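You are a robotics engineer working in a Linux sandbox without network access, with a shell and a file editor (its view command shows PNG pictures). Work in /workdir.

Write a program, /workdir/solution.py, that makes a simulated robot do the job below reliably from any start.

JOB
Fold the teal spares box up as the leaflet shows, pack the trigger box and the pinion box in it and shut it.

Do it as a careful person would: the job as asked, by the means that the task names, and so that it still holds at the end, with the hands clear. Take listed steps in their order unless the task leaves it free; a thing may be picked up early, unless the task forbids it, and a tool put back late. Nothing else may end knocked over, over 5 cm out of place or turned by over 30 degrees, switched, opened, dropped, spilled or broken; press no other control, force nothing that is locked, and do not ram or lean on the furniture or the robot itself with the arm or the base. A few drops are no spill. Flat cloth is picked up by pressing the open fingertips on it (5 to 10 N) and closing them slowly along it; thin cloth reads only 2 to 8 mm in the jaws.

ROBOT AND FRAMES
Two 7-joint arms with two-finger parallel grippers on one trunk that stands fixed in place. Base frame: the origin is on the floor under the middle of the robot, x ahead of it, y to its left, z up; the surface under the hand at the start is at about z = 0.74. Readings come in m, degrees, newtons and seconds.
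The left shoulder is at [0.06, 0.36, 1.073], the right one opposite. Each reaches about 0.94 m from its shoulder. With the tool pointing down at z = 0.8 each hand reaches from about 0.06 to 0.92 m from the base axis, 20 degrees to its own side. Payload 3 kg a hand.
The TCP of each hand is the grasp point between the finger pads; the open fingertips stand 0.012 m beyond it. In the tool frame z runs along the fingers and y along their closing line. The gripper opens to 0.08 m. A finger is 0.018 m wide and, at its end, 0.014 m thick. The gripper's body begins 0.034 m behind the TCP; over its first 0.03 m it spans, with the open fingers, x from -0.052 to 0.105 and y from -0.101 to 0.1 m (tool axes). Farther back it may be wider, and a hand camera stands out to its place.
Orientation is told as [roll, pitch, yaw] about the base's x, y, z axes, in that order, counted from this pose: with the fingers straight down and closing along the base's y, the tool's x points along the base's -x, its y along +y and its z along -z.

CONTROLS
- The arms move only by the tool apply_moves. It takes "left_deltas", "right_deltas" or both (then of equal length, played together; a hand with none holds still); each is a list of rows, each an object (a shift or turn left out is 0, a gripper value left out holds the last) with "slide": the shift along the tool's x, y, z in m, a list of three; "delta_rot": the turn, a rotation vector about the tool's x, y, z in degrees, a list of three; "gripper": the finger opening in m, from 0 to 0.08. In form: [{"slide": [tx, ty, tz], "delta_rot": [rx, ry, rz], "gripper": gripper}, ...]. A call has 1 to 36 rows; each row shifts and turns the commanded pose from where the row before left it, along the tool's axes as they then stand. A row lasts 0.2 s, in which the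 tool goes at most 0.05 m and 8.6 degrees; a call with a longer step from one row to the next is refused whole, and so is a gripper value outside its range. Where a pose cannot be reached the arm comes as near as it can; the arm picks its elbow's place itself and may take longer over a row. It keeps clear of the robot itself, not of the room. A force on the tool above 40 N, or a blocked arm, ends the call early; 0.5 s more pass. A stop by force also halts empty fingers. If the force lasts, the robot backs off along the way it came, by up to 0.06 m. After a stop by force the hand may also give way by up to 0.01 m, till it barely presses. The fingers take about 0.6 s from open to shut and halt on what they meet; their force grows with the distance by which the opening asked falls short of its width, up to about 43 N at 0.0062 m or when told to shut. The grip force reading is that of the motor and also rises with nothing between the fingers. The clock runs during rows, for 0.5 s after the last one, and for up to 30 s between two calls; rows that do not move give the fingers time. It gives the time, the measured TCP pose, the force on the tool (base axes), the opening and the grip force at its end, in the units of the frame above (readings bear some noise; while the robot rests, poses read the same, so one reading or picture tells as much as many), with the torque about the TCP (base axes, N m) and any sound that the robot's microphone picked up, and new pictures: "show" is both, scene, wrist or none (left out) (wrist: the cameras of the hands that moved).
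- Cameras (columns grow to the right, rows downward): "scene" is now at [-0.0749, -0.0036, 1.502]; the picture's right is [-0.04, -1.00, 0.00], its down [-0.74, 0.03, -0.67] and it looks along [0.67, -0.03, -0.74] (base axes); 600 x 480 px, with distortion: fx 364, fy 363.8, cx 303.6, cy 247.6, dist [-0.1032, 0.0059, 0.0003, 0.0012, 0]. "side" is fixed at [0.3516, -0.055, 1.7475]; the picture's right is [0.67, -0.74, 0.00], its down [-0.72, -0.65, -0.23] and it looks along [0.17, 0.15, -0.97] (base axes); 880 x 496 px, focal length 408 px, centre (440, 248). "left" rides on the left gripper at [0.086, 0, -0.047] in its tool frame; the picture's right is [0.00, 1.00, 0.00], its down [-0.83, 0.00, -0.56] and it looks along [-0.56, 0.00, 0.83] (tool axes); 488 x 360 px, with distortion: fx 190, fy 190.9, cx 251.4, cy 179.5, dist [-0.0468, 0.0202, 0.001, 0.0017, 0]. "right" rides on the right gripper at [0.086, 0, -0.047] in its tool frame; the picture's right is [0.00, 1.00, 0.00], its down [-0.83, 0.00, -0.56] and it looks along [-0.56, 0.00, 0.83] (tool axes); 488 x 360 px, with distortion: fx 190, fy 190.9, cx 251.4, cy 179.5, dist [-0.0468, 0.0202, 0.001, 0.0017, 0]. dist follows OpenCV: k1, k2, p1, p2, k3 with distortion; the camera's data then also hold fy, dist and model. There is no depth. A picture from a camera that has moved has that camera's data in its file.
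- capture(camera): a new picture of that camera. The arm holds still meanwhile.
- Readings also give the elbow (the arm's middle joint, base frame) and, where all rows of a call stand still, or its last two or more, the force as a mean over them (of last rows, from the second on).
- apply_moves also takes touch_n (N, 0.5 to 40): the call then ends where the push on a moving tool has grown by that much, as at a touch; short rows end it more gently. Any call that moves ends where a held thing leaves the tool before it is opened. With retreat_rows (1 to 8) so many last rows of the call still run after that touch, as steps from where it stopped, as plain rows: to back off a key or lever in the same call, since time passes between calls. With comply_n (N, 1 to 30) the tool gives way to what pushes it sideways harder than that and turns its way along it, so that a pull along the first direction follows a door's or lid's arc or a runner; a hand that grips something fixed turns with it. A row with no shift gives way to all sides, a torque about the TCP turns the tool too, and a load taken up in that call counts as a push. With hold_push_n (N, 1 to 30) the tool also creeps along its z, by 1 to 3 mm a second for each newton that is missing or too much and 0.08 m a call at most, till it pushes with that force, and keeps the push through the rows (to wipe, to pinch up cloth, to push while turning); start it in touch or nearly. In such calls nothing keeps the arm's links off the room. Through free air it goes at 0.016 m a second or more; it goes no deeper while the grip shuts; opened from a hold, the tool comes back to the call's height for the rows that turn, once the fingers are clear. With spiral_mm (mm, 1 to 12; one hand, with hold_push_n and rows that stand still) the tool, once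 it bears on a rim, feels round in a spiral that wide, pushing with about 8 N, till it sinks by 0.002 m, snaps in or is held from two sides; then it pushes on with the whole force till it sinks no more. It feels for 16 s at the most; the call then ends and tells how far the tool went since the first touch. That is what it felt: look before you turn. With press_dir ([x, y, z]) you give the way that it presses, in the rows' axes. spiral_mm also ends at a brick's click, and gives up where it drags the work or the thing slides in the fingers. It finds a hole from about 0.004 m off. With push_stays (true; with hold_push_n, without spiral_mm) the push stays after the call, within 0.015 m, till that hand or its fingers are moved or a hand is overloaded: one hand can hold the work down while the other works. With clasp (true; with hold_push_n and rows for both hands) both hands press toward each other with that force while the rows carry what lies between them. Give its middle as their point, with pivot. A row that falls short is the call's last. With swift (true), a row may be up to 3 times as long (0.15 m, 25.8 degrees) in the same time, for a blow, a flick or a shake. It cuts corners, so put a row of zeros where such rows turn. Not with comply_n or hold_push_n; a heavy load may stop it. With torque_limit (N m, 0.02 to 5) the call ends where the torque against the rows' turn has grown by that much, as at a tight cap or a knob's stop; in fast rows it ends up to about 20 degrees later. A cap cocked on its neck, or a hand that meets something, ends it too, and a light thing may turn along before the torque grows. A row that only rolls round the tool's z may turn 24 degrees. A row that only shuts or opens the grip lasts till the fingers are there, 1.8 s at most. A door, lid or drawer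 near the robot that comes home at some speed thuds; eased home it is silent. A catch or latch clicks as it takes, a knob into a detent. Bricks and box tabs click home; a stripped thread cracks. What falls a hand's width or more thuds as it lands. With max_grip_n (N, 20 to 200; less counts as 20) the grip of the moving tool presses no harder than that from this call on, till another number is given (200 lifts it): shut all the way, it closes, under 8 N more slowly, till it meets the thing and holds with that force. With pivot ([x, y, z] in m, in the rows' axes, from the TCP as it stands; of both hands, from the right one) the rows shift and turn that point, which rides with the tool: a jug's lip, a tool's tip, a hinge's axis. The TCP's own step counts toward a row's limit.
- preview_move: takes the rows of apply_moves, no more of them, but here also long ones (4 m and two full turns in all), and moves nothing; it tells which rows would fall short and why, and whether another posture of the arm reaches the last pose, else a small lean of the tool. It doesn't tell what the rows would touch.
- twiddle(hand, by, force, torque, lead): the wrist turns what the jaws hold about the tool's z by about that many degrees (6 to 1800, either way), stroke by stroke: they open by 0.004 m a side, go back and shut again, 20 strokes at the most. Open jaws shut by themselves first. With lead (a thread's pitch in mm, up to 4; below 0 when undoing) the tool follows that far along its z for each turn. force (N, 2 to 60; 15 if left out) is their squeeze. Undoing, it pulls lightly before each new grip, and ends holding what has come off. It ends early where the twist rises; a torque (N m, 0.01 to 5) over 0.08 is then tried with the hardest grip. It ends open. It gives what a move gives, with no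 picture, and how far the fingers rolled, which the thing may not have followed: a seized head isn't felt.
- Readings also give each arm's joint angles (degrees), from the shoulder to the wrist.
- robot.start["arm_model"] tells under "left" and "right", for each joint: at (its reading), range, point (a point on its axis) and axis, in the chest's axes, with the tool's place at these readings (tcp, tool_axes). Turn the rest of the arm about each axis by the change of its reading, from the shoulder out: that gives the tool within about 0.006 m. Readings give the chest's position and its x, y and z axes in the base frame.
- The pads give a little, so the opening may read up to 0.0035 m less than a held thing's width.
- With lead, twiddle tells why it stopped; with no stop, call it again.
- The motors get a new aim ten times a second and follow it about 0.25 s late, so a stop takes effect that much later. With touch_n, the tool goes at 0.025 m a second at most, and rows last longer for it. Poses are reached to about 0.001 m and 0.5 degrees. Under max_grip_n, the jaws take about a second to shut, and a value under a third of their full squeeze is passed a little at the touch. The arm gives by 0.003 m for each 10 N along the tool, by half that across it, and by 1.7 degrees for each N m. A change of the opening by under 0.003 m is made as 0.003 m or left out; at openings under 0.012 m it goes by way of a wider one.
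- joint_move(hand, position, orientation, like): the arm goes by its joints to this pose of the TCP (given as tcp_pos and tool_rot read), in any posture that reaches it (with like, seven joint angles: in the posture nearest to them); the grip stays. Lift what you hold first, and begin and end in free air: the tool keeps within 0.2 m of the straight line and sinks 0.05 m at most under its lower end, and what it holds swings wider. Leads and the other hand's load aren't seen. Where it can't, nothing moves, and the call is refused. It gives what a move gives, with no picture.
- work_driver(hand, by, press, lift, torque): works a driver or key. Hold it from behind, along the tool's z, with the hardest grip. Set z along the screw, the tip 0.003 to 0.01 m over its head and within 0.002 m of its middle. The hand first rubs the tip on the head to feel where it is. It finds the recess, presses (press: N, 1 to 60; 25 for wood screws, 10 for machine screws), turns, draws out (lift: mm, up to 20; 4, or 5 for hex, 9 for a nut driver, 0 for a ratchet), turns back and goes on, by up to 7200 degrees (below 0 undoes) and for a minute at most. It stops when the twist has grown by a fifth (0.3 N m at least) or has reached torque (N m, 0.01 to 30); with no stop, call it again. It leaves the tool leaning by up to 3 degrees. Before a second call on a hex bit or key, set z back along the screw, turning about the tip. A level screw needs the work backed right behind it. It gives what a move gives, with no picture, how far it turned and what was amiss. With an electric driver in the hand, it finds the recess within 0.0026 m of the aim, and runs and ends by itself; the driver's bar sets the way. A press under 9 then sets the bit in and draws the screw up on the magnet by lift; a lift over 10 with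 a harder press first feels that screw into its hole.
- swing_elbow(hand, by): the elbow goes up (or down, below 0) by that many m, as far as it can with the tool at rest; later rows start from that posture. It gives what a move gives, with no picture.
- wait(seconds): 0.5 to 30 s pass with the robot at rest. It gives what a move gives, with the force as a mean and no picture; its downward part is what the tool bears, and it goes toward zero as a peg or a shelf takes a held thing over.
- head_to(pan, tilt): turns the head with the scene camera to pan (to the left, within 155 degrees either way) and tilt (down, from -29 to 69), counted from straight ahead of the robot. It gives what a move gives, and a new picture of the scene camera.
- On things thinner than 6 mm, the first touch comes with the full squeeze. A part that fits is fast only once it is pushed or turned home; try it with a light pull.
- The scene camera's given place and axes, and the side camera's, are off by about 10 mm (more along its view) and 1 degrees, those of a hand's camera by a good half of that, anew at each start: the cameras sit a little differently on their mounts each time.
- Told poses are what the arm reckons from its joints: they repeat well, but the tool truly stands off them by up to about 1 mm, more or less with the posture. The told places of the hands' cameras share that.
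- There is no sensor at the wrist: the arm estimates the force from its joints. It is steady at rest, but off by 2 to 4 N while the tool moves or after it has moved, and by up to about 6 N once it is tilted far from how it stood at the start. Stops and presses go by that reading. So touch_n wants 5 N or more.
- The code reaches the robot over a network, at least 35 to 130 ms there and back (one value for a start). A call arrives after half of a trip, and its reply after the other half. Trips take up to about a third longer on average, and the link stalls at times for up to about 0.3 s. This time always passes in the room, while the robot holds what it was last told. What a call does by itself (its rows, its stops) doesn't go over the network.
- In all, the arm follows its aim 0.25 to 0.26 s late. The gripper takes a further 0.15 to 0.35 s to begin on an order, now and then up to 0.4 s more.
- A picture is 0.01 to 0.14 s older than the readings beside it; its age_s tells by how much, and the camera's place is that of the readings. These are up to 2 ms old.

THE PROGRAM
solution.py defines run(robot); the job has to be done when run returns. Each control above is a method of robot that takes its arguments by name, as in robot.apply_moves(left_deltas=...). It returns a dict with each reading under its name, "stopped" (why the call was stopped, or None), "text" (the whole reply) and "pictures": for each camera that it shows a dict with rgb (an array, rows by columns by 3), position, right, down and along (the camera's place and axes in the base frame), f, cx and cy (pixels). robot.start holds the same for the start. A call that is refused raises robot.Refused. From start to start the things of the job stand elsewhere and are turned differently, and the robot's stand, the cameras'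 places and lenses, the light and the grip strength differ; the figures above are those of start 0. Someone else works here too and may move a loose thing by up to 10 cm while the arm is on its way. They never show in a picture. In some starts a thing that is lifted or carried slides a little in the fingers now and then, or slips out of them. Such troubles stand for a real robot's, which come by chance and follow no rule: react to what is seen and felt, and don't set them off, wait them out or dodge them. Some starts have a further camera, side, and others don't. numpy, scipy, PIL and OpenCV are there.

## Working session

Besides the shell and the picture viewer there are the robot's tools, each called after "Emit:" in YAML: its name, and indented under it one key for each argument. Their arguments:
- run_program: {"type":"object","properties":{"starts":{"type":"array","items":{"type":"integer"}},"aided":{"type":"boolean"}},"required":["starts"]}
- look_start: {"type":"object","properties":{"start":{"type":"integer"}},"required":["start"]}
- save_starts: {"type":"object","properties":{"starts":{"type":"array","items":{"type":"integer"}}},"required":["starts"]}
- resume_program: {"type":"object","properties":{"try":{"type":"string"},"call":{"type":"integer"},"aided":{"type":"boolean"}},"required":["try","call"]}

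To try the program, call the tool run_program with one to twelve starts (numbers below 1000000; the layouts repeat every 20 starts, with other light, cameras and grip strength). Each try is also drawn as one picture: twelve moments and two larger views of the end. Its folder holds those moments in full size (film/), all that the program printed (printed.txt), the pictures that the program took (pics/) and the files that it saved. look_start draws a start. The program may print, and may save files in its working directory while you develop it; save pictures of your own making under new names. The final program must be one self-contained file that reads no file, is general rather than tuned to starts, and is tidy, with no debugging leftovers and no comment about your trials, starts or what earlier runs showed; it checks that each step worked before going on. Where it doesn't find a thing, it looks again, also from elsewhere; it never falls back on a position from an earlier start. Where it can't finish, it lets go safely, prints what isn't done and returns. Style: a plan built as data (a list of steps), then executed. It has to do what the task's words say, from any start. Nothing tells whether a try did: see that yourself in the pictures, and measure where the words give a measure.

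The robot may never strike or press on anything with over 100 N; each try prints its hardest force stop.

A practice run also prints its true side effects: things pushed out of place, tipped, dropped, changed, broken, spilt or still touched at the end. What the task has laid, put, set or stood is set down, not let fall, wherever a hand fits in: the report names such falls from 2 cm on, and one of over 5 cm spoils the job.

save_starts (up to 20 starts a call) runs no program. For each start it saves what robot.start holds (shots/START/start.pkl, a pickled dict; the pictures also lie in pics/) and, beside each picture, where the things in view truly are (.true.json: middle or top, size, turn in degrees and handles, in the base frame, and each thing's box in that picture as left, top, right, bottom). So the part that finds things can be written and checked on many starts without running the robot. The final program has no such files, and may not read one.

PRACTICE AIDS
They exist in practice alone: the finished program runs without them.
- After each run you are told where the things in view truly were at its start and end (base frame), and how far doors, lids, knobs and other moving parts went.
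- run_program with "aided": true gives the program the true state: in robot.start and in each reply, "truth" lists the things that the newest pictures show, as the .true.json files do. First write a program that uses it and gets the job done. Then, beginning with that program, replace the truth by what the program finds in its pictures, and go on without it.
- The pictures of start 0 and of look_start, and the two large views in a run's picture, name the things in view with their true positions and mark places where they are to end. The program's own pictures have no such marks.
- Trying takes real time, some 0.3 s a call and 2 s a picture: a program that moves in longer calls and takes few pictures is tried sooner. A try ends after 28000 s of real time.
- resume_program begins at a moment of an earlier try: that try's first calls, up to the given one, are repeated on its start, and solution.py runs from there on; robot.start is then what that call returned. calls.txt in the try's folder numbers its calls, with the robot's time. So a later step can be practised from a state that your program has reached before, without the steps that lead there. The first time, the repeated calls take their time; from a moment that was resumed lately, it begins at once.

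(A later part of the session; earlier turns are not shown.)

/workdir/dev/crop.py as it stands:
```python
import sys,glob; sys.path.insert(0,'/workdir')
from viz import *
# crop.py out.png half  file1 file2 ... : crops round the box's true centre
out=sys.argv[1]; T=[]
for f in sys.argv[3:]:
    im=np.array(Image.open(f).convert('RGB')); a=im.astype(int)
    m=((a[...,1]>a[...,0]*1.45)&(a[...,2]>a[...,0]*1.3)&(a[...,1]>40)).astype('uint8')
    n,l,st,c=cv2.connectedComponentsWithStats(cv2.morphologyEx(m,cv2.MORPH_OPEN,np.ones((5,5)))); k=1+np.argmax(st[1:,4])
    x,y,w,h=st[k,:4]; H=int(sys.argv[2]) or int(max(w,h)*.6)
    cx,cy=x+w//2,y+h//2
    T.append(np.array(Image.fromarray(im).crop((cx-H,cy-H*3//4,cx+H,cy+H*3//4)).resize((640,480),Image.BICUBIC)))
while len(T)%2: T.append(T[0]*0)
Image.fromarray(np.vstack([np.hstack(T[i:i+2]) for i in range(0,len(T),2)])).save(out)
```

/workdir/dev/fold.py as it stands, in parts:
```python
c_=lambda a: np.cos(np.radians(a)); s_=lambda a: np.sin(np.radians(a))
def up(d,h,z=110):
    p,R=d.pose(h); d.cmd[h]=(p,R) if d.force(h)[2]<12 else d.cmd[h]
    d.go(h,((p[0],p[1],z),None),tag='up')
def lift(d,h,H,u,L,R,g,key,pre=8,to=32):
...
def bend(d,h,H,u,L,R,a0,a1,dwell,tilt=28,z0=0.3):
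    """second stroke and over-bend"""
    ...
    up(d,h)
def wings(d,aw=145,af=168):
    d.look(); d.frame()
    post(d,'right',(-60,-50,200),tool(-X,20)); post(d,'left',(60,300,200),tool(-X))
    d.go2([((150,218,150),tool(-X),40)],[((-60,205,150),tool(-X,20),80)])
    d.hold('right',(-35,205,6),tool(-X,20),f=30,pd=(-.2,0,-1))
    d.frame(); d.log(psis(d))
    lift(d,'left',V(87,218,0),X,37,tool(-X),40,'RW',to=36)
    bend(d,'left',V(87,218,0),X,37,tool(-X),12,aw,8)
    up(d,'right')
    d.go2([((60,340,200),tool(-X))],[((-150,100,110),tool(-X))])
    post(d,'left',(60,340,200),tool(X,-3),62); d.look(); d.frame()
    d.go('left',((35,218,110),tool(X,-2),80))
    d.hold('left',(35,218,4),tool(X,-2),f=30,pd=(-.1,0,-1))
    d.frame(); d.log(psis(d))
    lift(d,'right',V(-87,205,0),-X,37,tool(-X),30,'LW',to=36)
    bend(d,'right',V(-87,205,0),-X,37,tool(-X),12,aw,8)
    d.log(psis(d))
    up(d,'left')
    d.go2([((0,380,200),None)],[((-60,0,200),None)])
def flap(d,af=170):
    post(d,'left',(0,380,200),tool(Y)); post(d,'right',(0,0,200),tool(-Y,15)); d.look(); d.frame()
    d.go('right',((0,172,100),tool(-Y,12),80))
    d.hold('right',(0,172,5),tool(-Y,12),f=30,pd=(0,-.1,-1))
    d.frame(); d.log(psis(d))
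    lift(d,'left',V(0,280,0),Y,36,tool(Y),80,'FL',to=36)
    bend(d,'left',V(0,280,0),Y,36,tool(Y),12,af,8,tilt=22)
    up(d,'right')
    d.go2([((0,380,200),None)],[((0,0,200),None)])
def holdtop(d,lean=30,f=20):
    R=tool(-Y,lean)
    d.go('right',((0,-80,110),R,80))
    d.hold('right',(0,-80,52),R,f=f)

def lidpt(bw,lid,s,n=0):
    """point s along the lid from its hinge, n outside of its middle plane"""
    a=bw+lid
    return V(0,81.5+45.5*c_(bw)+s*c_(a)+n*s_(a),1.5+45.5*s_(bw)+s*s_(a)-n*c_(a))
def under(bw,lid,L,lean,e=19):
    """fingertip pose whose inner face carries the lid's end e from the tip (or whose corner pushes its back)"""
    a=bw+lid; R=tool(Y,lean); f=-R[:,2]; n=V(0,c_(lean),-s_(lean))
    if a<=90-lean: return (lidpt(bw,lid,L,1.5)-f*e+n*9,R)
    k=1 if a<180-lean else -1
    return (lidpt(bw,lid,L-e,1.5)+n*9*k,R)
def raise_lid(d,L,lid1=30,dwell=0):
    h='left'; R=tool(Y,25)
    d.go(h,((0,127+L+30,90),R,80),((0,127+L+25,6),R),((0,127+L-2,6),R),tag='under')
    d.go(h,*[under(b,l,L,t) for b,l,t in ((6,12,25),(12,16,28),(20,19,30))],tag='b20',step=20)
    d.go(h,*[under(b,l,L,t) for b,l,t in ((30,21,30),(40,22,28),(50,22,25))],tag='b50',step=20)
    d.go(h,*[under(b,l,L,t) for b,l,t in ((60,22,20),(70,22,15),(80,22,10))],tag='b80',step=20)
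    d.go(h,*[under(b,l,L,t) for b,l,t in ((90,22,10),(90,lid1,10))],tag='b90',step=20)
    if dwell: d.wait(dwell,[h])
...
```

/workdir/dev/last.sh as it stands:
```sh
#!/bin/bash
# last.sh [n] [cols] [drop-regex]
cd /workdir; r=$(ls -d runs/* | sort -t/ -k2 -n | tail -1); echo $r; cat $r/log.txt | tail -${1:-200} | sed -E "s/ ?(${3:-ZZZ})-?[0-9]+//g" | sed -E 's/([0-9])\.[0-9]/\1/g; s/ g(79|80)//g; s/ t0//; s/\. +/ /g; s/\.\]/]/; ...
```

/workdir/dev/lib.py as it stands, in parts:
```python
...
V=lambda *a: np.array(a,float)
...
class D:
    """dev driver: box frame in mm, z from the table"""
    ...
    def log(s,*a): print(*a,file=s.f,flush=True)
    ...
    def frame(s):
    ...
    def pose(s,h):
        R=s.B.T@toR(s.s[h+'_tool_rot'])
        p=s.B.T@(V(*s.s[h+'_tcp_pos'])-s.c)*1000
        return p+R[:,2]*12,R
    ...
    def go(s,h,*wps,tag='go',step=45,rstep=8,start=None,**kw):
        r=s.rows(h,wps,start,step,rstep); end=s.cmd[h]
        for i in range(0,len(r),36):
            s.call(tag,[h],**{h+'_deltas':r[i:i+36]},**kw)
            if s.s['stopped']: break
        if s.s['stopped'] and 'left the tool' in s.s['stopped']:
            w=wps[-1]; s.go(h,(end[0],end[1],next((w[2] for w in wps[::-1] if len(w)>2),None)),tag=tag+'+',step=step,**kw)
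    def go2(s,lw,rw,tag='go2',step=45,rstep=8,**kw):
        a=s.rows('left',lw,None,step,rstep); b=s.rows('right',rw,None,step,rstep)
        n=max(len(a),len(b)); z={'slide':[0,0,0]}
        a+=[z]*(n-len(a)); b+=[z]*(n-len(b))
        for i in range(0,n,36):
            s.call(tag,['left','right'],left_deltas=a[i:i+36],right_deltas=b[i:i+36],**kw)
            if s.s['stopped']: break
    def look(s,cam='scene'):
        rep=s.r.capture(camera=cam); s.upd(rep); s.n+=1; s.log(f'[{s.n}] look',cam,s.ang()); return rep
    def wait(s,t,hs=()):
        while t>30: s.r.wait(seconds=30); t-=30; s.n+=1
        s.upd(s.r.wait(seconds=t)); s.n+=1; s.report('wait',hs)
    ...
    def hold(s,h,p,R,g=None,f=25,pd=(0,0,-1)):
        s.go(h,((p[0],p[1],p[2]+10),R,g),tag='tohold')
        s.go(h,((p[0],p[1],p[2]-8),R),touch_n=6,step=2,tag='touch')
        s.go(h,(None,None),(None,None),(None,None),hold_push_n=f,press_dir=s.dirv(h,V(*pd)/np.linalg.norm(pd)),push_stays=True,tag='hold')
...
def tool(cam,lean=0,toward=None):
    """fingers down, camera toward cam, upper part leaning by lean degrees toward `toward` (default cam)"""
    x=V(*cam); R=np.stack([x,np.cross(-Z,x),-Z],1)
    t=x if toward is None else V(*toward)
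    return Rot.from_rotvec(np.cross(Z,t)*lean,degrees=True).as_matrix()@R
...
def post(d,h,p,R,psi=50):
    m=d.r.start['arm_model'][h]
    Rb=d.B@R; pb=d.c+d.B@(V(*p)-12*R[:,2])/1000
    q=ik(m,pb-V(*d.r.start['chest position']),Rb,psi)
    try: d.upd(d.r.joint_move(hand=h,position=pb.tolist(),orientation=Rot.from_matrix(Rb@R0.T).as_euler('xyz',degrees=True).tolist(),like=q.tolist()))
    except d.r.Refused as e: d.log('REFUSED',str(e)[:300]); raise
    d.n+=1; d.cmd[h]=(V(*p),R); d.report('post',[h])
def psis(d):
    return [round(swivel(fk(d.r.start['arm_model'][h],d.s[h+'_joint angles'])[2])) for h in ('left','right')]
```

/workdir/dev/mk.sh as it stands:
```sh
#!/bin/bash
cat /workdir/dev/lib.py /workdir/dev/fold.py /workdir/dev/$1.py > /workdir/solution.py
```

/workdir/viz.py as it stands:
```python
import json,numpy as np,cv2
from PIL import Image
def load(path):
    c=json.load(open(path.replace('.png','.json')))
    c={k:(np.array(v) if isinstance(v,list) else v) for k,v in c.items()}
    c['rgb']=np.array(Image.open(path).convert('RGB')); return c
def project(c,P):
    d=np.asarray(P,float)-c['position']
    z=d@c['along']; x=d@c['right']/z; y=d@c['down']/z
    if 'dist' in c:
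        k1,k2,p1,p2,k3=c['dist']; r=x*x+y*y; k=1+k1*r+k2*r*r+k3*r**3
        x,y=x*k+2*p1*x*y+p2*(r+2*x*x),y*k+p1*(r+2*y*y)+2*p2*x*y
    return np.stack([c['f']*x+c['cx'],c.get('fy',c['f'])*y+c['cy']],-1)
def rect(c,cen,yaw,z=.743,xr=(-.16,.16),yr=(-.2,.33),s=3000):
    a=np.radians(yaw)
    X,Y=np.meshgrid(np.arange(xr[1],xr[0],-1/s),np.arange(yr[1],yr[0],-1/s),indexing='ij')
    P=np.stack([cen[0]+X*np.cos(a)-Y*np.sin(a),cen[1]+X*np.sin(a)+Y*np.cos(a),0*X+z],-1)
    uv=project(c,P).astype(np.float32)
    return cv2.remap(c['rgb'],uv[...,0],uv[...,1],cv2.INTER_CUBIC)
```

```bash
cd /workdir && bash dev/last.sh 27 200 'LS|RS|LFE|RFE|FW|WT|IW'
```

```text
runs/050_start14
[14] under: l (0 313 5) F(-2 1 1) b[0 -1 1] y9 LBE86 RBE81 LID8 FL0
[15] ramp: l (1 191 140) F(-1 0 0) b[0 -1 1] y9 LBE86 RBE81 BW9 LID58 FL1
[16] slide: l (0 154 80) F(0 0 0) b[1 0 2] y9 LBE85 RBE81 BW11 LID62 FL1
[17] b18: l (0 146 90) F(-1 0 -0) b[1 0 2] y9 LBE85 RBE81 BW14 LID65 FL1
[18] b26: l (0 135 98) F(0 0 -0) b[1 0 2] y9 LBE85 RBE81 BW15 LID72 FL1
[19] b34: l (0 125 104) F(-1 0 -0) b[1 0 2] y9 LBE85 RBE81 BW15 LID79 FL1
[20] b42: l (0 112 110) F(-1 0 1) b[1 0 2] y9 LBE85 RBE81 BW14 LID87 FL1
[21] b50: l (0 99 113) F(-2 0 0) b[1 0 1] y9 LBE85 RBE81 BW13 LID95 FL1
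[22] b60: l (0 82 115) F(-1 1 0) b[1 0 2] y9 LBE85 RBE81 BW14 LID102 FL1
[23] b70: l (0 65 115) F(-3 0 -0) b[1 0 2] y9 LBE85 RBE81 BW13 LID110 FL1
[24] b80: l (0 47 112) F(-2 0 0) b[1 0 2] y9 LBE85 RBE81 BW11 LID119 FL1
[25] b90: l (0 29 104) F(-2 0 1) b[1 0 1] y9 LBE85 RBE82 BW11 LID128 FL1
[26] wait: l (0 29 104) F(-2 0 1) b[1 0 1] y9 LBE85 RBE82 BW11 LID128 FL1
[27] look side b[1 0 1] y9 LBE85 RBE82 BW11 LID128 FL1
[28] back: l (0 330 270) F(-2 0 -0) b[1 0 1] y9 LBE85 RBE82 BW3 LID68 FL1
[29] look scene b[1 0 1] y9 LBE85 RBE82 BW3 LID68 FL1
[30] over: l (0 127 131) F(-1 0 2) b[1 0 1] y9 LBE85 RBE82 BW3 LID68 FL1
[31] down: l (0 210 13) F(-2 0 1) b[1 0 1] y9 LBE85 RBE82 LID6 FL1
[32] tohold: l (0 211 12) F(-2 0 1) b[1 0 1] y9 LBE85 RBE82 LID6 FL1
[33] touch: l (0 211 3) F(-2 0 1) b[1 0 1] y9 LBE85 RBE82 FL1 TOUCH
[34] hold: l (0 211 3) F(-3 0 9) b[1 0 1] y9 LBE85 RBE82 FL1
[35] wait: l (0 211 3) F(-3 0 9) b[1 0 1] y9 LBE85 RBE82 FL1
[36] up: l (0 212 106) F(-1 0 0) b[1 1 1] y9 LBE85 RBE82 LID7 FL1
[37] look scene b[1 1 1] y9 LBE85 RBE82 LID7 FL1
[38] up: r (1 -81 98) F(-1 0 -0) b[1 1 1] y9 LBE85 RBE82 LID7 FL1
[39] look side b[1 1 1] y9 LBE85 RBE82 LID7 FL1
[40] look scene b[1 1 1] y9 LBE85 RBE82 LID7 FL1
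```

```bash
cd /workdir && ls runs/050*/pics | tail -8; ls runs/050*/film | head -20; f=$(ls runs/050*/pics/*side.png | tail -2 | head -1); g=$(ls runs/050*/pics/*scene.png | tail -2 | head -1); python3 dev/crop.py pics/c.png 0 $f $g
```

```text
192_scene.json
192_scene.png
201_scene.json
201_scene.png
203_side.json
203_side.png
204_scene.json
204_scene.png
00_259s.png
01_264s.png
02_264s.png
03_279s.png
04_294s.png
05_307s.png
06_307s.png
07_325s.png
08_327s.png
09_328s.png
10_328s.png
11_328s.png
```

View /workdir/pics/c.png

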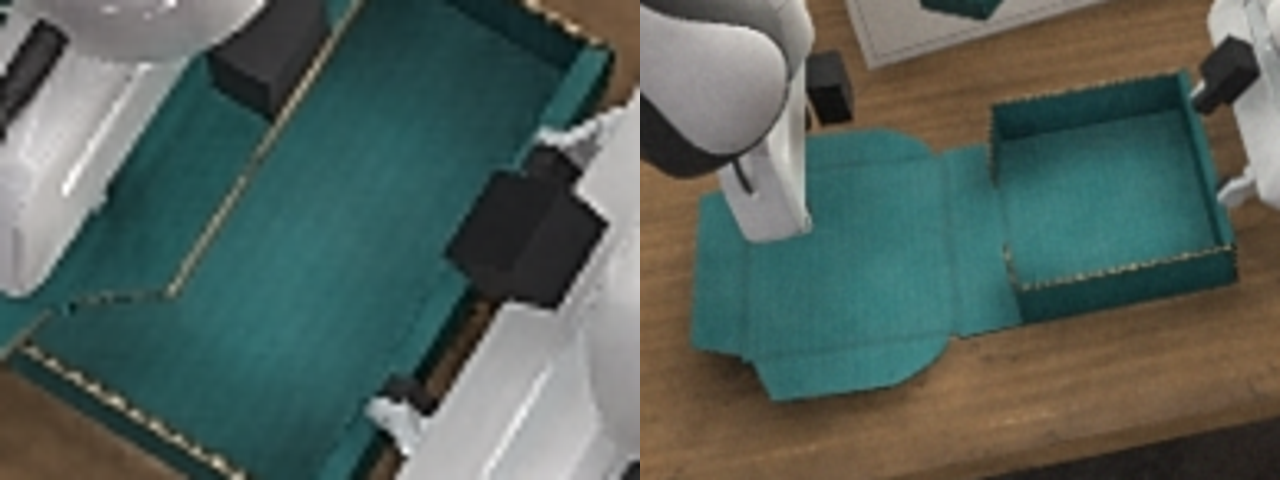

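```bash
cd /workdir
cat > dev/e14.py <<'EOF'
def corner(bw,lid,s,lean=None):
    if lean is None: lean=min(60,140-bw-lid)
    R=tool(Y,lean); n=V(0,c_(lean),-s_(lean))
    return (lidpt(bw,lid,s,1.5)+n*9,R)
def cpt(y,z,lean):
    return (V(0,y+9*c_(lean),z-9*s_(lean)),tool(Y,lean))
def run(robot):
    d=D(robot); h='left'
    try:
        d.go('right',((0,-120,200),None))
        post(d,'left',(0,340,200),tool(Y)); post(d,'right',(0,-120,200),tool(-Y,20)); d.look(); d.frame()
        d.go('right',((0,-35,90),tool(-Y)))
        d.hold('right',(0,-35,3),tool(-Y),f=30); d.frame()
        lift(d,'left',V(0,127,0),Y,189,tool(Y),80,'LID',pre=5,to=38)
        L=189; R=tool(Y,25)
        d.go(h,((0,127+L+25,90),R,80),((0,127+L+25,6),R),((0,127+L-2,6),R),tag='under')
        d.go(h,*[under(b,l,L,t) for b,l,t in ((3,14,25),(6,22,32),(9,28,45))],corner(10,32,168,55),corner(12,45,160,55),corner(12,60,150,55),corner(10,75,135,52),tag='ramp',step=20)
        d.go(h,corner(8,84,85,48),corner(8,86,40,36),tag='slide',step=15)
        d.go(h,cpt(134,20,28),tag='l28',step=10)
        d.go(h,cpt(134,8,22),tag='l22',step=10)
        d.go(h,cpt(120,7.5,22),touch_n=6,step=2,tag='touch')
        B=lambda b,t,r=40,lo=0: cpt(81.5+r*c_(b)+1.5*s_(b),1.5+r*s_(b)-lo,t)
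        d.go(h,B(8,22),B(8,22),tag='pre')
        for b,t in ((16,22),(26,23),(36,25),(48,27),(60,28),(72,28),(84,28),(94,28)):
            d.go(h,B(b,t),tag=f'b{b}',step=10)
        d.wait(2,[h])
        d.look('side')
        d.go(h,B(70,28),B(50,28),((0,300,45),None),((0,330,200),tool(Y)),((0,330,270),tool(Y)),tag='back')
        d.look()
        up(d,'right')
    except SystemExit: pass
    d.look('side'); d.look()
EOF
bash dev/mk.sh e14
```

```text
(no output)
```

Emit:
resume_program:
  try: "043_start14"
  call: 122
  aided: true

```text
start 14: the program ran to its end; ended at 309 s after 35 calls; force stops 0; side effects: none; picture: runs/051_start14/film.png
truly, at the start (base frame, m): teal spares box middle [0.518, 0.091, 0.741], turned 9.0 degrees; trigger box middle [0.633, -0.313, 0.754], turned -109.0 degrees; teal spares box inside top [0.518, 0.093, 0.743], turned 9.0 degrees; pinion box middle [0.617, -0.157, 0.756], turned -104.0 degrees; teal spares box back wall middle [0.502, 0.194, 0.741], turned to -0.0 degrees (shut 90.0, open 0.0); teal spares box left side middle [0.406, 0.073, 0.741], turned to 0.0 degrees (shut 90.0, open 0.0); teal spares box left back ear middle [0.389, 0.175, 0.741], turned to 0.0 degrees (shut 90.0, open 0.0); teal spares box right side middle [0.631, 0.109, 0.741], turned to 0.0 degrees (shut 90.0, open 0.0); teal spares box right back ear middle [0.614, 0.212, 0.741], turned to 0.0 degrees (shut 90.0, open 0.0); teal spares box lid middle [0.486, 0.292, 0.741], turned to 0.0 degrees (shut 90.0, open 0.0); teal spares box front wall middle [0.535, -0.012, 0.741], turned to -0.0 degrees (shut 90.0, open 0.0); teal spares box wall top middle [0.539, -0.037, 0.741], turned to -0.0 degrees (shut 90.0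, open 0.0); teal spares box left lid wing middle [0.382, 0.278, 0.741], turned to 0.0 degrees (shut 90.0, open 0.0); teal spares box left front ear middle [0.423, -0.033, 0.741], turned to -0.0 degrees (shut 90.0, open 0.0); teal spares box right lid wing middle [0.588, 0.311, 0.741], turned to 0.0 degrees (shut 90.0, open 0.0); teal spares box right front ear middle [0.648, 0.004, 0.741], turned to -0.0 degrees (shut 90.0, open 0.0)
truly, at the end (base frame, m): teal spares box middle [0.527, 0.066, 0.741], turned 9.0 degrees; trigger box middle [0.633, -0.313, 0.754], turned -109.0 degrees; teal spares box inside top [0.527, 0.068, 0.743], turned 9.0 degrees; pinion box middle [0.617, -0.157, 0.756], turned -104.0 degrees; teal spares box wall top middle [0.54, -0.012, 0.787], turned to 89.5 degrees (shut 90.0, open 0.0); teal spares box inner wall middle [0.539, -0.008, 0.764], turned to 89.6 degrees (shut 90.0, open 0.0); teal spares box front wall middle [0.541, -0.015, 0.764], turned to 89.3 degrees (shut 90.0, open 0.0); teal spares box left side middle [0.437, 0.051, 0.764], turned to 90.3 degrees (shut 90.0, open 0.0); teal spares box right side middle [0.618, 0.081, 0.764], turned to 89.1 degrees (shut 90.0, open 0.0); teal spares box lid middle [0.509, 0.181, 0.85], turned to 42.6 degrees (shut 90.0, open 0.0); teal spares box left back ear middle [0.449, 0.134, 0.764], turned to 86.7 degrees (shut 90.0, open 0.0); teal spares box right back ear middle [0.58, 0.156, 0.764], turned to 85.5 degrees (shut 90.0, open 0.0); teal spares box back wall middle [0.512, 0.162, 0.758], turned to 44.9 degrees (shut 90.0, open 0.0); teal spares box lid flap middle [0.508, 0.185, 0.944], turned to -0.1 degrees (shut 90.0, open 0.0); teal spares box right lid wing middle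 [0.611, 0.198, 0.853], turned to 0.0 degrees (shut 90.0, open 0.0); teal spares box left lid wing middle [0.406, 0.165, 0.853], turned to 0.0 degrees (shut 90.0, open 0.0)
truly, parts that move: teal spares box back wall turns from 90 (shut) to 0 (open) degrees: -0 at the start, -0 to 90.6 on the way, 44.9 at the end; teal spares box left side turns from 90 (shut) to 0 (open) degrees: 0 at the start, 0 to 90.4 on the way, 90.3 at the end; teal spares box left back ear turns from 90 (shut) to 0 (open) degrees: 0 at the start, 0 to 91.1 on the way, 86.7 at the end; teal spares box right side turns from 90 (shut) to 0 (open) degrees: 0 at the start, 0 to 90.1 on the way, 89.1 at the end; teal spares box right back ear turns from 90 (shut) to 0 (open) degrees: 0 at the start, 0 to 90.8 on the way, 85.5 at the end; teal spares box lid turns from 90 (shut) to 0 (open) degrees: 0 at the start, 0 to 97.1 on the way, 42.6 at the end; teal spares box front wall turns from 90 (shut) to 0 (open) degrees: -0 at the start, -0 to 89.4 on the way, 89.3 at the end; teal spares box wall top turns from 90 (shut) to 0 (open) degrees: -0 at the start, -0 to 90.7 on the way, 89.5 at the end
```

```bash
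cd /workdir && bash dev/last.sh 24 200 'LS|RS|LFE|RFE|FW|WT|IW'
```

```text
runs/051_start14
[12] lift: l (0 283 119) F(-2 12 8) b[0 0 1] y9 LBE86 RBE81 LID38 FL4
[13] back: l (1 330 115) F(-2 0 0) b[0 0 1] y9 LBE86 RBE81 LID8 FL1
[14] under: l (1 314 4) F(-2 4 1) b[1 0 1] y9 LBE86 RBE81 LID8 FL1
[15] ramp: l (1 144 135) F(-1 0 -0) b[1 0 1] y9 LBE86 RBE81 BW12 LID73 FL1
[16] slide: l (2 132 41) F(0 2 0) b[1 0 1] y9 LBE86 RBE81 BW11 LID83 FL1
[17] l28: l (0 142 15) F(0 0 0) b[1 0 1] y9 LBE86 RBE81 BW10 LID84 FL1
[18] l22: l (0 142 5) F(-2 1 0) b[1 0 1] y9 LBE86 RBE81 BW10 LID90 FL1
[19] touch: l (0 134 5) F(-1 1 0) b[1 0 1] y9 LBE86 RBE81 BW12 LID94 FL1 TOUCH
[20] pre: l (0 133 3) F(-5 11 3) b[1 0 1] y9 LBE86 RBE81 BW11 LID97 FL1
[21] b16: l (0 132 8) F(-4 12 1) b[1 0 1] y9 LBE86 RBE81 BW16 LID92 FL1
[22] b26: l (0 130 14) F(-3 12 1) b[1 0 1] y9 LBE85 RBE82 BW26 LID81 FL1
[23] b36: l (0 126 20) F(-1 7 2) b[1 0 1] y9 LBE86 RBE84 BW36 LID69 FL1
[24] b48: l (0 119 26) F(-1 4 0) b[1 0 1] y9 LBE87 RBE86 BW48 LID55 FL1
[25] b60: l (0 112 30) F(-2 3 0) b[1 0 1] y9 LBE88 RBE87 BW59 LID54 FL1
[26] b72: l (0 104 33) F(-1 3 -0) b[1 0 1] y9 LBE88 RBE88 BW70 LID48 FL1
[27] b84: l (0 94 37) F(-2 2 -1) b[1 0 1] y9 LBE89 RBE89 BW85 LID28
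[28] b94: l (0 90 37) F(0 12 1) b[1 0 1] y9 LBE91 RBE91 BW91 LID21
[29] wait: l (0 90 37) F(0 12 1) b[1 0 1] y9 LBE91 RBE91 BW91 LID21
[30] look side b[1 0 1] y9 LBE91 RBE91 BW91 LID21
[31] back: l (-1 329 270) F(-1 0 0) b[1 0 1] y9 LBE87 RBE86 BW45 LID43
[32] look scene b[1 0 1] y9 LBE87 RBE86 BW45 LID43
[33] up: r (1 -34 97) F(0 0 0) b[1 0 1] y9 LBE87 RBE86 BW45 LID43
[34] look side b[1 0 1] y9 LBE87 RBE86 BW45 LID43
[35] look scene b[1 0 1] y9 LBE87 RBE86 BW45 LID43
```

```bash
cd /workdir
python3 - <<'EOF'
s=open('dev/fold.py').read()
a=s.index('def wings'); b=s.index('def flap'); c=s.index('def raise_lid')
s=s[:a]+'''def wings(d,aw=120):
    d.look(); d.frame()
    post(d,'right',(-60,-50,200),tool(-X,20)); post(d,'left',(60,300,200),tool(-X))
    d.go2([((150,218,150),tool(-X),40)],[((-60,205,150),tool(-X,20),80)])
    d.go('right',((-35,205,60),None))
    d.hold('right',(-35,205,8),tool(-X,20),f=30,pd=(-.2,0,-1))
    d.frame(); d.log(psis(d))
    lift(d,'left',V(87,218,0),X,37,tool(-X),40,'RW',to=36)
    bend(d,'left',V(87,218,0),X,37,tool(-X),12,aw,8)
    up(d,'right')
    d.go2([((60,340,200),tool(-X))],[((-150,60,110),tool(-X))])
    post(d,'left',(60,300,200),tool(X,-3),70); d.look(); d.frame()
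    d.go('left',((40,230,110),tool(X,-2),60),((40,230,60),None))
    d.hold('left',(40,230,6),tool(X,-2),f=30,pd=(-.1,0,-1))
    d.frame(); d.log(psis(d))
    d.go('right',((-170,150,110),None,20))
    lift(d,'right',V(-87,192,0),-X,37,tool(-X),20,'LW',to=36)
    bend(d,'right',V(-87,192,0),-X,37,tool(-X),12,aw,8)
    d.log(psis(d))
    up(d,'left')
    d.go2([((0,380,200),None)],[((-60,0,200),None)])
'''+s[b:c]+'''def corner(bw,lid,s,lean):
    R=tool(Y,lean); n=V(0,c_(lean),-s_(lean))
    return (lidpt(bw,lid,s,1.5)+n*9,R)
def cpt(y,z,lean):
    return (V(0,y+9*c_(lean),z-9*s_(lean)),tool(Y,lean))
def raise_lid(d,L,dwell=2):
    h='left'
    d.go('right',((0,-35,90),tool(-Y),80))
    d.hold('right',(0,-35,3),tool(-Y),f=30); d.frame()
    lift(d,h,V(0,127,0),Y,L,tool(Y),80,'LID',pre=5,to=42)
    R=tool(Y,25)
    d.go(h,((0,127+L+25,90),R,80),((0,127+L+25,7),R),((0,127+L-2,7),R),tag='under')
    d.go(h,*[under(b,l,L,t) for b,l,t in ((3,14,25),(6,22,32),(9,28,45))],corner(10,32,L-21,55),corner(12,45,L-29,55),corner(12,60,L-39,55),corner(10,75,L-54,52),tag='ramp',step=20)
    d.go(h,corner(8,80,85,48),corner(8,82,40,36),cpt(134,20,28),cpt(134,8,22),tag='slide',step=15)
    d.go(h,cpt(120,7.5,22),touch_n=6,step=2,tag='touch')
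    B=lambda b,t,r=40,lo=0: cpt(81.5+r*c_(b)+1.5*s_(b),1.5+r*s_(b)-lo,t)
    d.go(h,B(8,22),B(8,22),B(16,22),B(26,23),tag='b26',step=10)
    d.go(h,B(36,25),B(48,27),B(60,28),tag='b60',step=10)
    d.go(h,B(72,28),B(84,28),B(92,28),tag='b92',step=10)
    d.wait(dwell,[h])
    d.go(h,B(70,28),B(50,28),((0,300,45),None),((0,330,200),tool(Y)),((0,330,270),tool(Y)),tag='back')
    d.look()
    d.cmd['right']=d.pose('right')
    d.go('right',((0,-35,62),None),((0,-90,110),tool(-Y,20)),tag='off')
def flatten(d):
    h='left'; R=tool(Y)
    holdtop(d,30)
    d.go(h,((0,60,270),R),((0,60,190),R),tag='over')
    d.go(h,*[((0,105+150*c_(a),36+150*s_(a)),R) for a in (90,75,60,45,30,15)],tag='lay',step=30)
    d.go(h,((0,240,45),R),((0,180,45),R),tag='in')
    d.go(h,((0,180,14),R),tag='down',step=10)
    d.hold(h,(0,180,3),R,f=15)
    d.wait(8,[h])
    up(d,h); up(d,'right'); d.look()
'''
open('dev/fold.py','w').write(s)
EOF
cat > dev/e15.py <<'EOF'
def run(robot):
    d=D(robot); h='left'
    try:
        flatten(d)
        d.go('right',((0,-120,200),tool(-Y)))
        wings(d); flap(d)
        d.go('right',((0,-60,200),tool(-Y)))
        raise_lid(d,153)
    except SystemExit: pass
    d.look('side'); d.look()
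EOF
bash dev/mk.sh e15; tail -3 runs/051*/calls.txt | cut -c1-100
```

```text
155 309.0 s apply_moves
156 309.1 s capture
157 309.3 s capture
```

Emit:
resume_program:
  try: "051_start14"
  call: 157
  aided: true

```text
start 14: the program ran to its end; ended at 507 s after 91 calls; force stops 0; side effects: none; picture: runs/052_start14/film.png
truly, at the start (base frame, m): teal spares box middle [0.518, 0.091, 0.741], turned 9.0 degrees; trigger box middle [0.633, -0.313, 0.754], turned -109.0 degrees; teal spares box inside top [0.518, 0.093, 0.743], turned 9.0 degrees; pinion box middle [0.617, -0.157, 0.756], turned -104.0 degrees; teal spares box back wall middle [0.502, 0.194, 0.741], turned to -0.0 degrees (shut 90.0, open 0.0); teal spares box left side middle [0.406, 0.073, 0.741], turned to 0.0 degrees (shut 90.0, open 0.0); teal spares box left back ear middle [0.389, 0.175, 0.741], turned to 0.0 degrees (shut 90.0, open 0.0); teal spares box right side middle [0.631, 0.109, 0.741], turned to 0.0 degrees (shut 90.0, open 0.0); teal spares box right back ear middle [0.614, 0.212, 0.741], turned to 0.0 degrees (shut 90.0, open 0.0); teal spares box lid middle [0.486, 0.292, 0.741], turned to 0.0 degrees (shut 90.0, open 0.0); teal spares box front wall middle [0.535, -0.012, 0.741], turned to -0.0 degrees (shut 90.0, open 0.0); teal spares box wall top middle [0.539, -0.037, 0.741], turned to -0.0 degrees (shut 90.0, open 0.0); teal spares box left lid wing middle [0.382, 0.278, 0.741], turned to 0.0 degrees (shut 90.0, open 0.0); teal spares box left front ear middle [0.423, -0.033, 0.741], turned to -0.0 degrees (shut 90.0, open 0.0); teal spares box right lid wing middle [0.588, 0.311, 0.741], turned to 0.0 degrees (shut 90.0, open 0.0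); teal spares box right front ear middle [0.648, 0.004, 0.741], turned to -0.0 degrees (shut 90.0, open 0.0)
truly, at the end (base frame, m): teal spares box middle [0.529, 0.066, 0.741], turned 10.0 degrees; trigger box middle [0.633, -0.313, 0.754], turned -109.0 degrees; teal spares box inside top [0.528, 0.068, 0.743], turned 10.0 degrees; pinion box middle [0.617, -0.157, 0.756], turned -104.0 degrees; teal spares box wall top middle [0.542, -0.011, 0.787], turned to 89.4 degrees (shut 90.0, open 0.0); teal spares box front wall middle [0.542, -0.015, 0.764], turned to 89.3 degrees (shut 90.0, open 0.0); teal spares box inner wall middle [0.541, -0.007, 0.764], turned to 89.7 degrees (shut 90.0, open 0.0); teal spares box left side middle [0.439, 0.051, 0.764], turned to 90.1 degrees (shut 90.0, open 0.0); teal spares box right side middle [0.619, 0.081, 0.764], turned to 89.1 degrees (shut 90.0, open 0.0); teal spares box lid flap middle [0.502, 0.227, 0.915], turned to 98.3 degrees (shut 90.0, open 0.0); teal spares box left back ear middle [0.45, 0.134, 0.764], turned to 86.2 degrees (shut 90.0, open 0.0); teal spares box right back ear middle [0.581, 0.156, 0.764], turned to 85.1 degrees (shut 90.0, open 0.0); teal spares box back wall middle [0.512, 0.163, 0.757], turned to 42.0 degrees (shut 90.0, open 0.0); teal spares box lid middle [0.504, 0.212, 0.841], turned to 22.5 degrees (shut 90.0, open 0.0); teal spares box left lid wing middle [0.414, 0.184, 0.85], turned to 66.5 degrees (shut 90.0, open 0.0); teal spares box right lid wing middle [0.6, 0.215, 0.85], turned to 63.2 degrees (shut 90.0, open 0.0)
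truly, parts that move: teal spares box back wall turns from 90 (shut) to 0 (open) degrees: -0 at the start, -0.1 to 90.6 on the way, 42 at the end; teal spares box left side turns from 90 (shut) to 0 (open) degrees: 0 at the start, 0 to 90.4 on the way, 90.1 at the end; teal spares box left back ear turns from 90 (shut) to 0 (open) degrees: 0 at the start, 0 to 91.1 on the way, 86.2 at the end; teal spares box right side turns from 90 (shut) to 0 (open) degrees: 0 at the start, 0 to 90.1 on the way, 89.1 at the end; teal spares box right back ear turns from 90 (shut) to 0 (open) degrees: 0 at the start, 0 to 90.8 on the way, 85.1 at the end; teal spares box lid turns from 90 (shut) to 0 (open) degrees: 0 at the start, 0 to 97.1 on the way, 22.5 at the end; teal spares box front wall turns from 90 (shut) to 0 (open) degrees: -0 at the start, -0 to 89.4 on the way, 89.3 at the end; teal spares box wall top turns from 90 (shut) to 0 (open) degrees: -0 at the start, -0 to 90.7 on the way, 89.4 at the end
```

```bash
cd /workdir && bash dev/last.sh 100 170 'LS|RS|LFE|RFE|FW|WT|IW|LBE|RBE' | grep -v -E 'tohold|post|go2|look'
```

```text
runs/052_start14
[1] go: r (0 -79 111) F(-1 2 0) b[0 0 1] y9 BW45 LID43
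[3] touch: r (0 -79 49) F(0 0 2) b[0 0 1] y9 BW45 LID43 TOUCH
[4] hold: r (0 -79 48) F(-3 -1 18) b[0 0 1] y9 BW45 LID43
[5] over: l (-1 58 191) F(-1 0 0) b[0 0 2] y9 BW45 LID43
[6] lay: l (0 249 75) F(-1 0 1) b[0 0 1] y9 BW4 LID23
[7] in: l (0 180 45) F(-2 0 0) b[1 0 1] y9 BW4 LID28
[8] down: l (0 179 14) F(-2 0 1) b[1 0 1] y9 LID10
[10] touch: l (0 180 3) F(-3 0 1) b[1 0 1] y9 TOUCH
[11] hold: l (0 180 3) F(-7 2 14) b[1 0 1] y9
[12] wait: l (0 180 3) F(-7 2 14) b[1 0 1] y9
[13] up: l (0 179 105) F(-1 0 0) b[1 0 1] y9 BW2 LID6
[14] up: r (0 -80 101) F(-1 0 0) b[1 0 1] y9 BW2 LID7
[16] go: r (0 -119 200) F(-1 0 0) b[1 0 1] y9 BW2 LID7
[21] go: r (-35 205 60) F(-2 0 1) b[0 0 1] y9 BW2 LID7
[23] touch: r (-35 204 6) F(-1 0 2) b[0 0 5] y9 t2 BW2 TOUCH
[24] hold: r (-35 204 5) F(0 -4 27) b[0 0 5] y9 t2 BW2
[48, 53]
[25] go: l (136 218 6) F(-2 0 0) g40 b[0 0 5] y9 t2 BW2
[26] touch table: l (136 217 0) F(-1 0 0) g40 b[0 0 5] y9 t2 BW2 TOUCH
[27] touch edge: l (132 218 1) F(0 0 -0) g40 b[0 0 5] y9 t2 BW2 RW1 TOUCH
[28] lift: l (121 218 24) F(8 1 2) g40 b[-3 1 5] y9 t2 BW2 RW36
[29] back: l (138 218 22) F(-1 0 0) g40 b[-3 1 5] y9 t2 BW2 RW12
[30] bend 120: l (84 218 24) F(1 -2 2) g40 b[-3 1 5] y9 t2 BW2 RW108
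[31] wait: l (84 219 24) F(1 -2 2) g40 b[-3 1 5] y9 t2 BW2 RW108
[32] back: l (115 216 73) F(-1 0 0) g40 b[-3 1 5] y9 t2 BW2 RW63
[33] up: r (-40 206 94) F(0 1 1) b[-3 0 1] y10 BW3 LID6 RW63
[37] go: l (40 229 60) F(-2 0 0) g60 b[0 0 1] y10 BW3 LID6 RW63
[39] touch: l (40 230 3) F(-1 1 2) g60 b[0 0 5] y10 t3 BW3 RW63 TOUCH
[40] hold: l (40 230 3) F(-2 8 30) g60 b[0 0 6] y10 t3 BW3 RW63
[69, 54]
[41] go: r (-171 148 109) F(-2 1 0) g19 b[0 0 6] y10 t3 BW3 RW63
[42] go: r (-139 191 5) F(-1 0 1) g19 b[0 0 6] y10 t3 BW3 RW63
[43] touch table: r (-139 191 0) F(0 -1 2) g19 b[0 0 6] y10 t3 BW3 RW63 TOUCH
[44] touch edge: r (-133 192 1) F(-1 0 0) g19 b[0 0 6] y10 t3 BW3 RW63 TOUCH
[45] lift: r (-124 192 22) F(-16 -2 4) g19 b[2 -1 6] y10 t3 BW3 LW33 RW63
[46] back: r (-136 191 21) F(-2 0 -0) g19 b[2 -1 6] y10 t3 BW3 LW11 RW63
[47] bend 120: r (-83 192 23) F(-6 -1 1) g19 b[2 -1 6] y10 t3 BW3 LW113 RW63
[48] wait: r (-83 192 23) F(-5 0 1) g19 b[2 -1 6] y10 t3 BW3 LW114 RW63
[49] back: r (-117 192 51) F(-1 0 0) g19 b[2 -1 6] y10 t3 BW3 LW67 RW63 TXT right : row 9 (row 9: the arm would meet the other arm; short by 023 m and 5 degrees)
[68, 53]
[50] up: l (40 229 98) F(-1 0 0) g60 b[2 -1 1] y10 BW3 LID6 LW67 RW63
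[55] go: r (0 171 100) F(0 1 1) b[0 0 1] y10 BW3 LID6 LW67 RW63
[57] touch: r (0 172 5) F(-1 1 3) b[0 0 6] y10 t3 BW3 LW67 RW63 TOUCH
[58] hold: r (0 172 4) F(-6 -1 26) b[0 0 6] y10 t3 BW3 LW67 RW63
[50, 48]
[59] go: l (0 330 6) F(-1 0 1) b[0 0 6] y10 t3 BW3 LW67 RW63
[60] touch table: l (0 330 0) F(-1 0 1) b[0 0 6] y10 t3 BW3 LW67 RW63 TOUCH
[61] touch edge: l (0 325 1) F(-1 1 1) b[0 0 6] y10 t3 BW3 LW67 RW63 TOUCH
[62] lift: l (0 316 23) F(-2 17 8) b[0 0 6] y10 t3 BW3 LW67 RW63 FL38
[63] back: l (0 329 21) F(-1 0 1) b[0 0 6] y10 t3 BW3 LW67 RW63 FL14
[64] bend 170: l (0 261 8) F(-2 2 8) b[0 0 6] y10 t3 BW3 LW67 RW63 FL166
[65] wait: l (0 261 7) F(-1 1 6) b[0 0 6] y10 t3 BW3 LW67 RW63 FL172
[66] back: l (0 310 76) F(-1 1 0) b[0 0 6] y10 t3 BW3 LW67 RW63 FL102
[67] up: r (0 170 94) F(0 0 -0) b[0 -1 1] y10 BW4 LID7 LW67 RW63 FL102
[69] go: r (0 -60 201) F(-1 0 0) b[0 -1 1] y10 BW4 LID7 LW67 RW63 FL102
[70] go: r (0 -35 90) F(-1 0 1) b[0 -1 1] y10 BW4 LID7 LW67 RW63 FL102
[72] touch: r (0 -35 3) F(-1 2 2) b[0 -1 1] y10 BW4 LID7 LW67 RW63 FL102 TOUCH
[73] hold: r (0 -35 2) F(-10 -4 30) b[0 -1 1] y10 BW4 LID7 LW67 RW63 FL102
[74] go: l (-1 293 6) F(-2 0 1) b[1 0 1] y10 BW2 LID7 LW67 RW63 FL102
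[75] touch table: l (0 293 0) F(-2 0 -0) b[1 0 1] y10 BW2 LID7 LW67 RW63 FL101 TOUCH
[76] touch edge: l (0 288 1) F(-1 0 -0) b[1 0 1] y10 BW2 LID9 LW67 RW63 FL101 TOUCH
[77] lift: l (0 244 103) F(-2 1 0) b[1 0 1] y10 BW17 LID27 LW67 RW63 FL97
[78] back: l (1 292 101) F(-2 1 0) b[1 0 1] y10 BW13 LID19 LW67 RW63 FL97
[79] under: l (1 277 5) F(-1 0 -0) b[1 0 1] y10 BW13 LID19 LW67 RW63 FL97
[80] ramp: l (1 141 100) F(-1 1 -0) b[1 0 1] y10 BW32 LID48 LW67 RW63 FL97
[81] slide: l (1 141 4) F(-2 1 -0) b[1 0 1] y10 BW44 LID48 LW66 RW63 FL97
[82] touch: l (1 127 3) F(-3 1 0) b[1 0 1] y10 BW52 LID52 LW66 RW63 FL97
[83] b26: l (1 126 14) F(-2 0 -0) b[2 0 1] y10 BW54 LID48 LW66 RW63 FL97
[84] b60: l (0 110 31) F(0 1 -1) b[2 0 1] y10 BW62 LID40 LW66 RW63 FL97
[85] b92: l (1 91 36) F(-1 9 1) b[2 0 1] y10 BW91 LID13 LW66 RW63 FL98
[86] wait: l (1 91 36) F(-1 8 1) b[2 0 1] y10 BW91 LID13 LW66 RW63 FL98
[87] back: l (1 329 269) F(-1 0 -0) b[2 0 1] y10 BW42 LID23 LW66 RW63 FL98
[89] off: r (-2 -91 97) F(-3 0 1) b[2 0 1] y10 BW42 LID22 LW66 RW63 FL98
```

```bash
cd /workdir
cat > dev/e16.py <<'EOF'
def run(robot):
    d=D(robot); h='left'
    B=lambda b,t,r=40,lo=0: cpt(81.5+r*c_(b)+1.5*s_(b),1.5+r*s_(b)-lo,t)
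    try:
        holdtop(d,40)
        d.go(h,((0,260,110),tool(Y,58),80),corner(40,35,105,58),corner(50,42,70,48),corner(55,40,25,34),tag='ramp',step=20)
        d.go(h,B(62,28),B(75,28),tag='b75',step=10)
        d.go(h,B(93,28),tag='b92',step=10)
        d.go(h,B(93,14),tag='l14',step=10)
        d.go(h,B(93,0),tag='l0',step=10)
        d.go(h,B(93,0,30),tag='r30',step=10)
        d.look('side')
        d.go(h,((0,100,35),None),((0,100,160),None),tag='off')
        for a in (45,55,65,72):
            d.go(h,(lidpt(90,a,70,1.5)+Y*9,tool(Y)),tag=f'lid {a}',step=10)
        d.cmd['right']=d.pose('right')
        d.go('right',((0,-85,56),None),((0,-160,90),None),((0,-200,200),tool(-Y)),tag='off')
        d.go(h,(lidpt(90,82,70,1.5)+Y*9,tool(Y)),tag=f'lid 82',step=10)
        d.go(h,((0,18,44),None),touch_n=25,step=2,tag='press')
        d.wait(8,[h]); d.log(d.s['text'][-200:])
        up(d,h,150)
        d.wait(10,[h])
    except SystemExit: pass
    d.go(h,((0,300,250),None))
    d.look('side'); d.look()
EOF
bash dev/mk.sh e16; tail -1 runs/052*/calls.txt | cut -c1-100
```

```text
248 506.7 s capture
```

Emit:
resume_program:
  try: "052_start14"
  call: 248
  aided: true

```text
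start 14: the program ran to its end; ended at 527 s after 13 calls; force stops 1, the hardest at 42 N; side effects: spares box front is still touched; picture: runs/053_start14/film.png
truly, at the start (base frame, m): teal spares box middle [0.518, 0.091, 0.741], turned 9.0 degrees; trigger box middle [0.633, -0.313, 0.754], turned -109.0 degrees; teal spares box inside top [0.518, 0.093, 0.743], turned 9.0 degrees; pinion box middle [0.617, -0.157, 0.756], turned -104.0 degrees; teal spares box back wall middle [0.502, 0.194, 0.741], turned to -0.0 degrees (shut 90.0, open 0.0); teal spares box left side middle [0.406, 0.073, 0.741], turned to 0.0 degrees (shut 90.0, open 0.0); teal spares box left back ear middle [0.389, 0.175, 0.741], turned to 0.0 degrees (shut 90.0, open 0.0); teal spares box right side middle [0.631, 0.109, 0.741], turned to 0.0 degrees (shut 90.0, open 0.0); teal spares box right back ear middle [0.614, 0.212, 0.741], turned to 0.0 degrees (shut 90.0, open 0.0); teal spares box lid middle [0.486, 0.292, 0.741], turned to 0.0 degrees (shut 90.0, open 0.0); teal spares box front wall middle [0.535, -0.012, 0.741], turned to -0.0 degrees (shut 90.0, open 0.0); teal spares box wall top middle [0.539, -0.037, 0.741], turned to -0.0 degrees (shut 90.0, open 0.0); teal spares box left lid wing middle [0.382, 0.278, 0.741], turned to 0.0 degrees (shut 90.0, open 0.0); teal spares box left front ear middle [0.423, -0.033, 0.741], turned to -0.0 degrees (shut 90.0, open 0.0); teal spares box right lid wing middle [0.588, 0.311, 0.741], turned to 0.0 degrees (shut 90.0, open 0.0); teal spares box right front ear middle [0.648, 0.004, 0.741], turned to -0.0 degrees (shut 90.0, open 0.0)
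truly, at the end (base frame, m): teal spares box middle [0.53, 0.067, 0.741], turned 10.0 degrees; trigger box middle [0.633, -0.313, 0.754], turned -109.0 degrees; teal spares box inside top [0.53, 0.068, 0.743], turned 10.0 degrees; teal spares box wall top middle [0.543, -0.011, 0.787], turned to 89.1 degrees (shut 90.0, open 0.0); teal spares box front wall middle [0.543, -0.014, 0.764], turned to 89.4 degrees (shut 90.0, open 0.0); teal spares box inner wall middle [0.542, -0.007, 0.764], turned to 90.0 degrees (shut 90.0, open 0.0); teal spares box right side middle [0.62, 0.082, 0.764], turned to 89.2 degrees (shut 90.0, open 0.0); teal spares box left side middle [0.44, 0.052, 0.764], turned to 90.1 degrees (shut 90.0, open 0.0); teal spares box lid flap middle [0.504, 0.217, 0.92], turned to 98.3 degrees (shut 90.0, open 0.0); teal spares box left back ear middle [0.451, 0.134, 0.764], turned to 86.5 degrees (shut 90.0, open 0.0); teal spares box right back ear middle [0.582, 0.157, 0.764], turned to 85.6 degrees (shut 90.0, open 0.0); teal spares box back wall middle [0.514, 0.163, 0.758], turned to 45.1 degrees (shut 90.0, open 0.0); teal spares box lid middle [0.506, 0.207, 0.845], turned to 23.1 degrees (shut 90.0, open 0.0); teal spares box left lid wing middle [0.416, 0.178, 0.853], turned to 66.5 degrees (shut 90.0, open 0.0); teal spares box right lid wing middle [0.602, 0.209, 0.853], turned to 63.1 degrees (shut 90.0, open 0.0); box leaflet middle [0.853, 0.113, 0.873], turned -71.0 degrees
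truly, parts that move: teal spares box back wall turns from 90 (shut) to 0 (open) degrees: -0 at the start, -0.1 to 90.6 on the way, 45.1 at the end; teal spares box left side turns from 90 (shut) to 0 (open) degrees: 0 at the start, 0 to 90.3 on the way, 90.1 at the end; teal spares box left back ear turns from 90 (shut) to 0 (open) degrees: 0 at the start, 0 to 90.7 on the way, 86.5 at the end; teal spares box right side turns from 90 (shut) to 0 (open) degrees: 0 at the start, 0 to 89.2 on the way, 89.2 at the end; teal spares box right back ear turns from 90 (shut) to 0 (open) degrees: 0 at the start, 0 to 90.4 on the way, 85.6 at the end; teal spares box lid turns from 90 (shut) to 0 (open) degrees: 0 at the start, 0 to 52.3 on the way, 23.1 at the end; teal spares box front wall turns from 90 (shut) to 0 (open) degrees: -0 at the start, -0 to 90.5 on the way, 89.4 at the end; teal spares box wall top turns from 90 (shut) to 0 (open) degrees: -0 at the start, -0 to 89.5 on the way, 89.1 at the end
```

```bash
cd /workdir && bash dev/last.sh 100 190 'LFE|RFE|WT|IW' | grep -v -E 'tohold|post|go2'
```

```text
runs/053_start14
[1] go: r (0 -79 110) F(-2 0 0) b[0 0 1] y10 LS90 RS89 LBE86 RBE85 FW89 BW42 LID22 LW66 RW63 FL98
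[3] touch: r (0 -80 49) F(-1 -1 2) b[0 0 1] y9 LS90 RS89 LBE86 RBE85 FW89 BW42 LID22 LW66 RW63 FL98 TOUCH
[4] hold: r (0 -80 48) F(-4 -2 17) b[0 0 1] y9 LS90 RS89 LBE86 RBE85 FW89 BW42 LID22 LW66 RW63 FL98
[5] ramp: l (0 114 59) F(-1 0 -0) b[0 0 1] y9 LS90 RS89 LBE87 RBE87 FW90 BW56 LID36 LW66 RW63 FL98
[6] b75: l (-1 103 40) F(-1 5 10) b[0 0 1] y9 LS90 RS89 LBE88 RBE88 FW90 BW74 LID29 LW66 RW63 FL98
[7] b92: l (-1 90 42) F(-4 4 12) b[0 0 1] y9 LS90 RS89 LBE90 RBE90 FW90 BW90 LID29 LW66 RW63 FL98
[8] l14: l (-1 91 44) F(-5 4 12) b[0 0 1] y9 LS90 RS89 LBE90 RBE90 FW90 BW90 LID29 LW66 RW63 FL98
[9] l0: l (0 91 46) F(-4 4 14) b[0 0 1] y9 LS90 RS89 LBE90 RBE90 FW90 BW90 LID37 LW66 RW63 FL98
[10] r30: l (0 90 46) F(-3 2 6) b[1 -1 1] y9 LS90 RS89 LBE90 RBE90 FW90 BW90 LID37 LW66 RW63 FL98 STOP row 1 (left hand): the force on the tool passed its limit at 42 N (the readings are fro
[11] go: l (0 300 248) F(-1 0 0) b[2 1 1] y10 LS90 RS89 LBE86 RBE86 FW89 BW45 LID23 LW66 RW63 FL98
[12] look side b[2 1 1] y10 LS90 RS89 LBE86 RBE86 FW89 BW45 LID23 LW66 RW63 FL98
[13] look scene b[2 1 1] y10 LS90 RS89 LBE86 RBE86 FW89 BW45 LID23 LW66 RW63 FL98
```

```bash
cd /workdir
python3 - <<'EOF'
s=open('dev/e16.py').read()
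s=s.replace("corner(55,40,25,34),tag='ramp'","cpt(126,65,36),cpt(126,28,28),tag='ramp'")
s=s.replace("B=lambda b,t,r=40","B=lambda b,t,r=35").replace("B(93,0,30)","B(93,0,25)")
open('dev/e16.py','w').write(s)
EOF
bash dev/mk.sh e16
```

```text
(no output)
```

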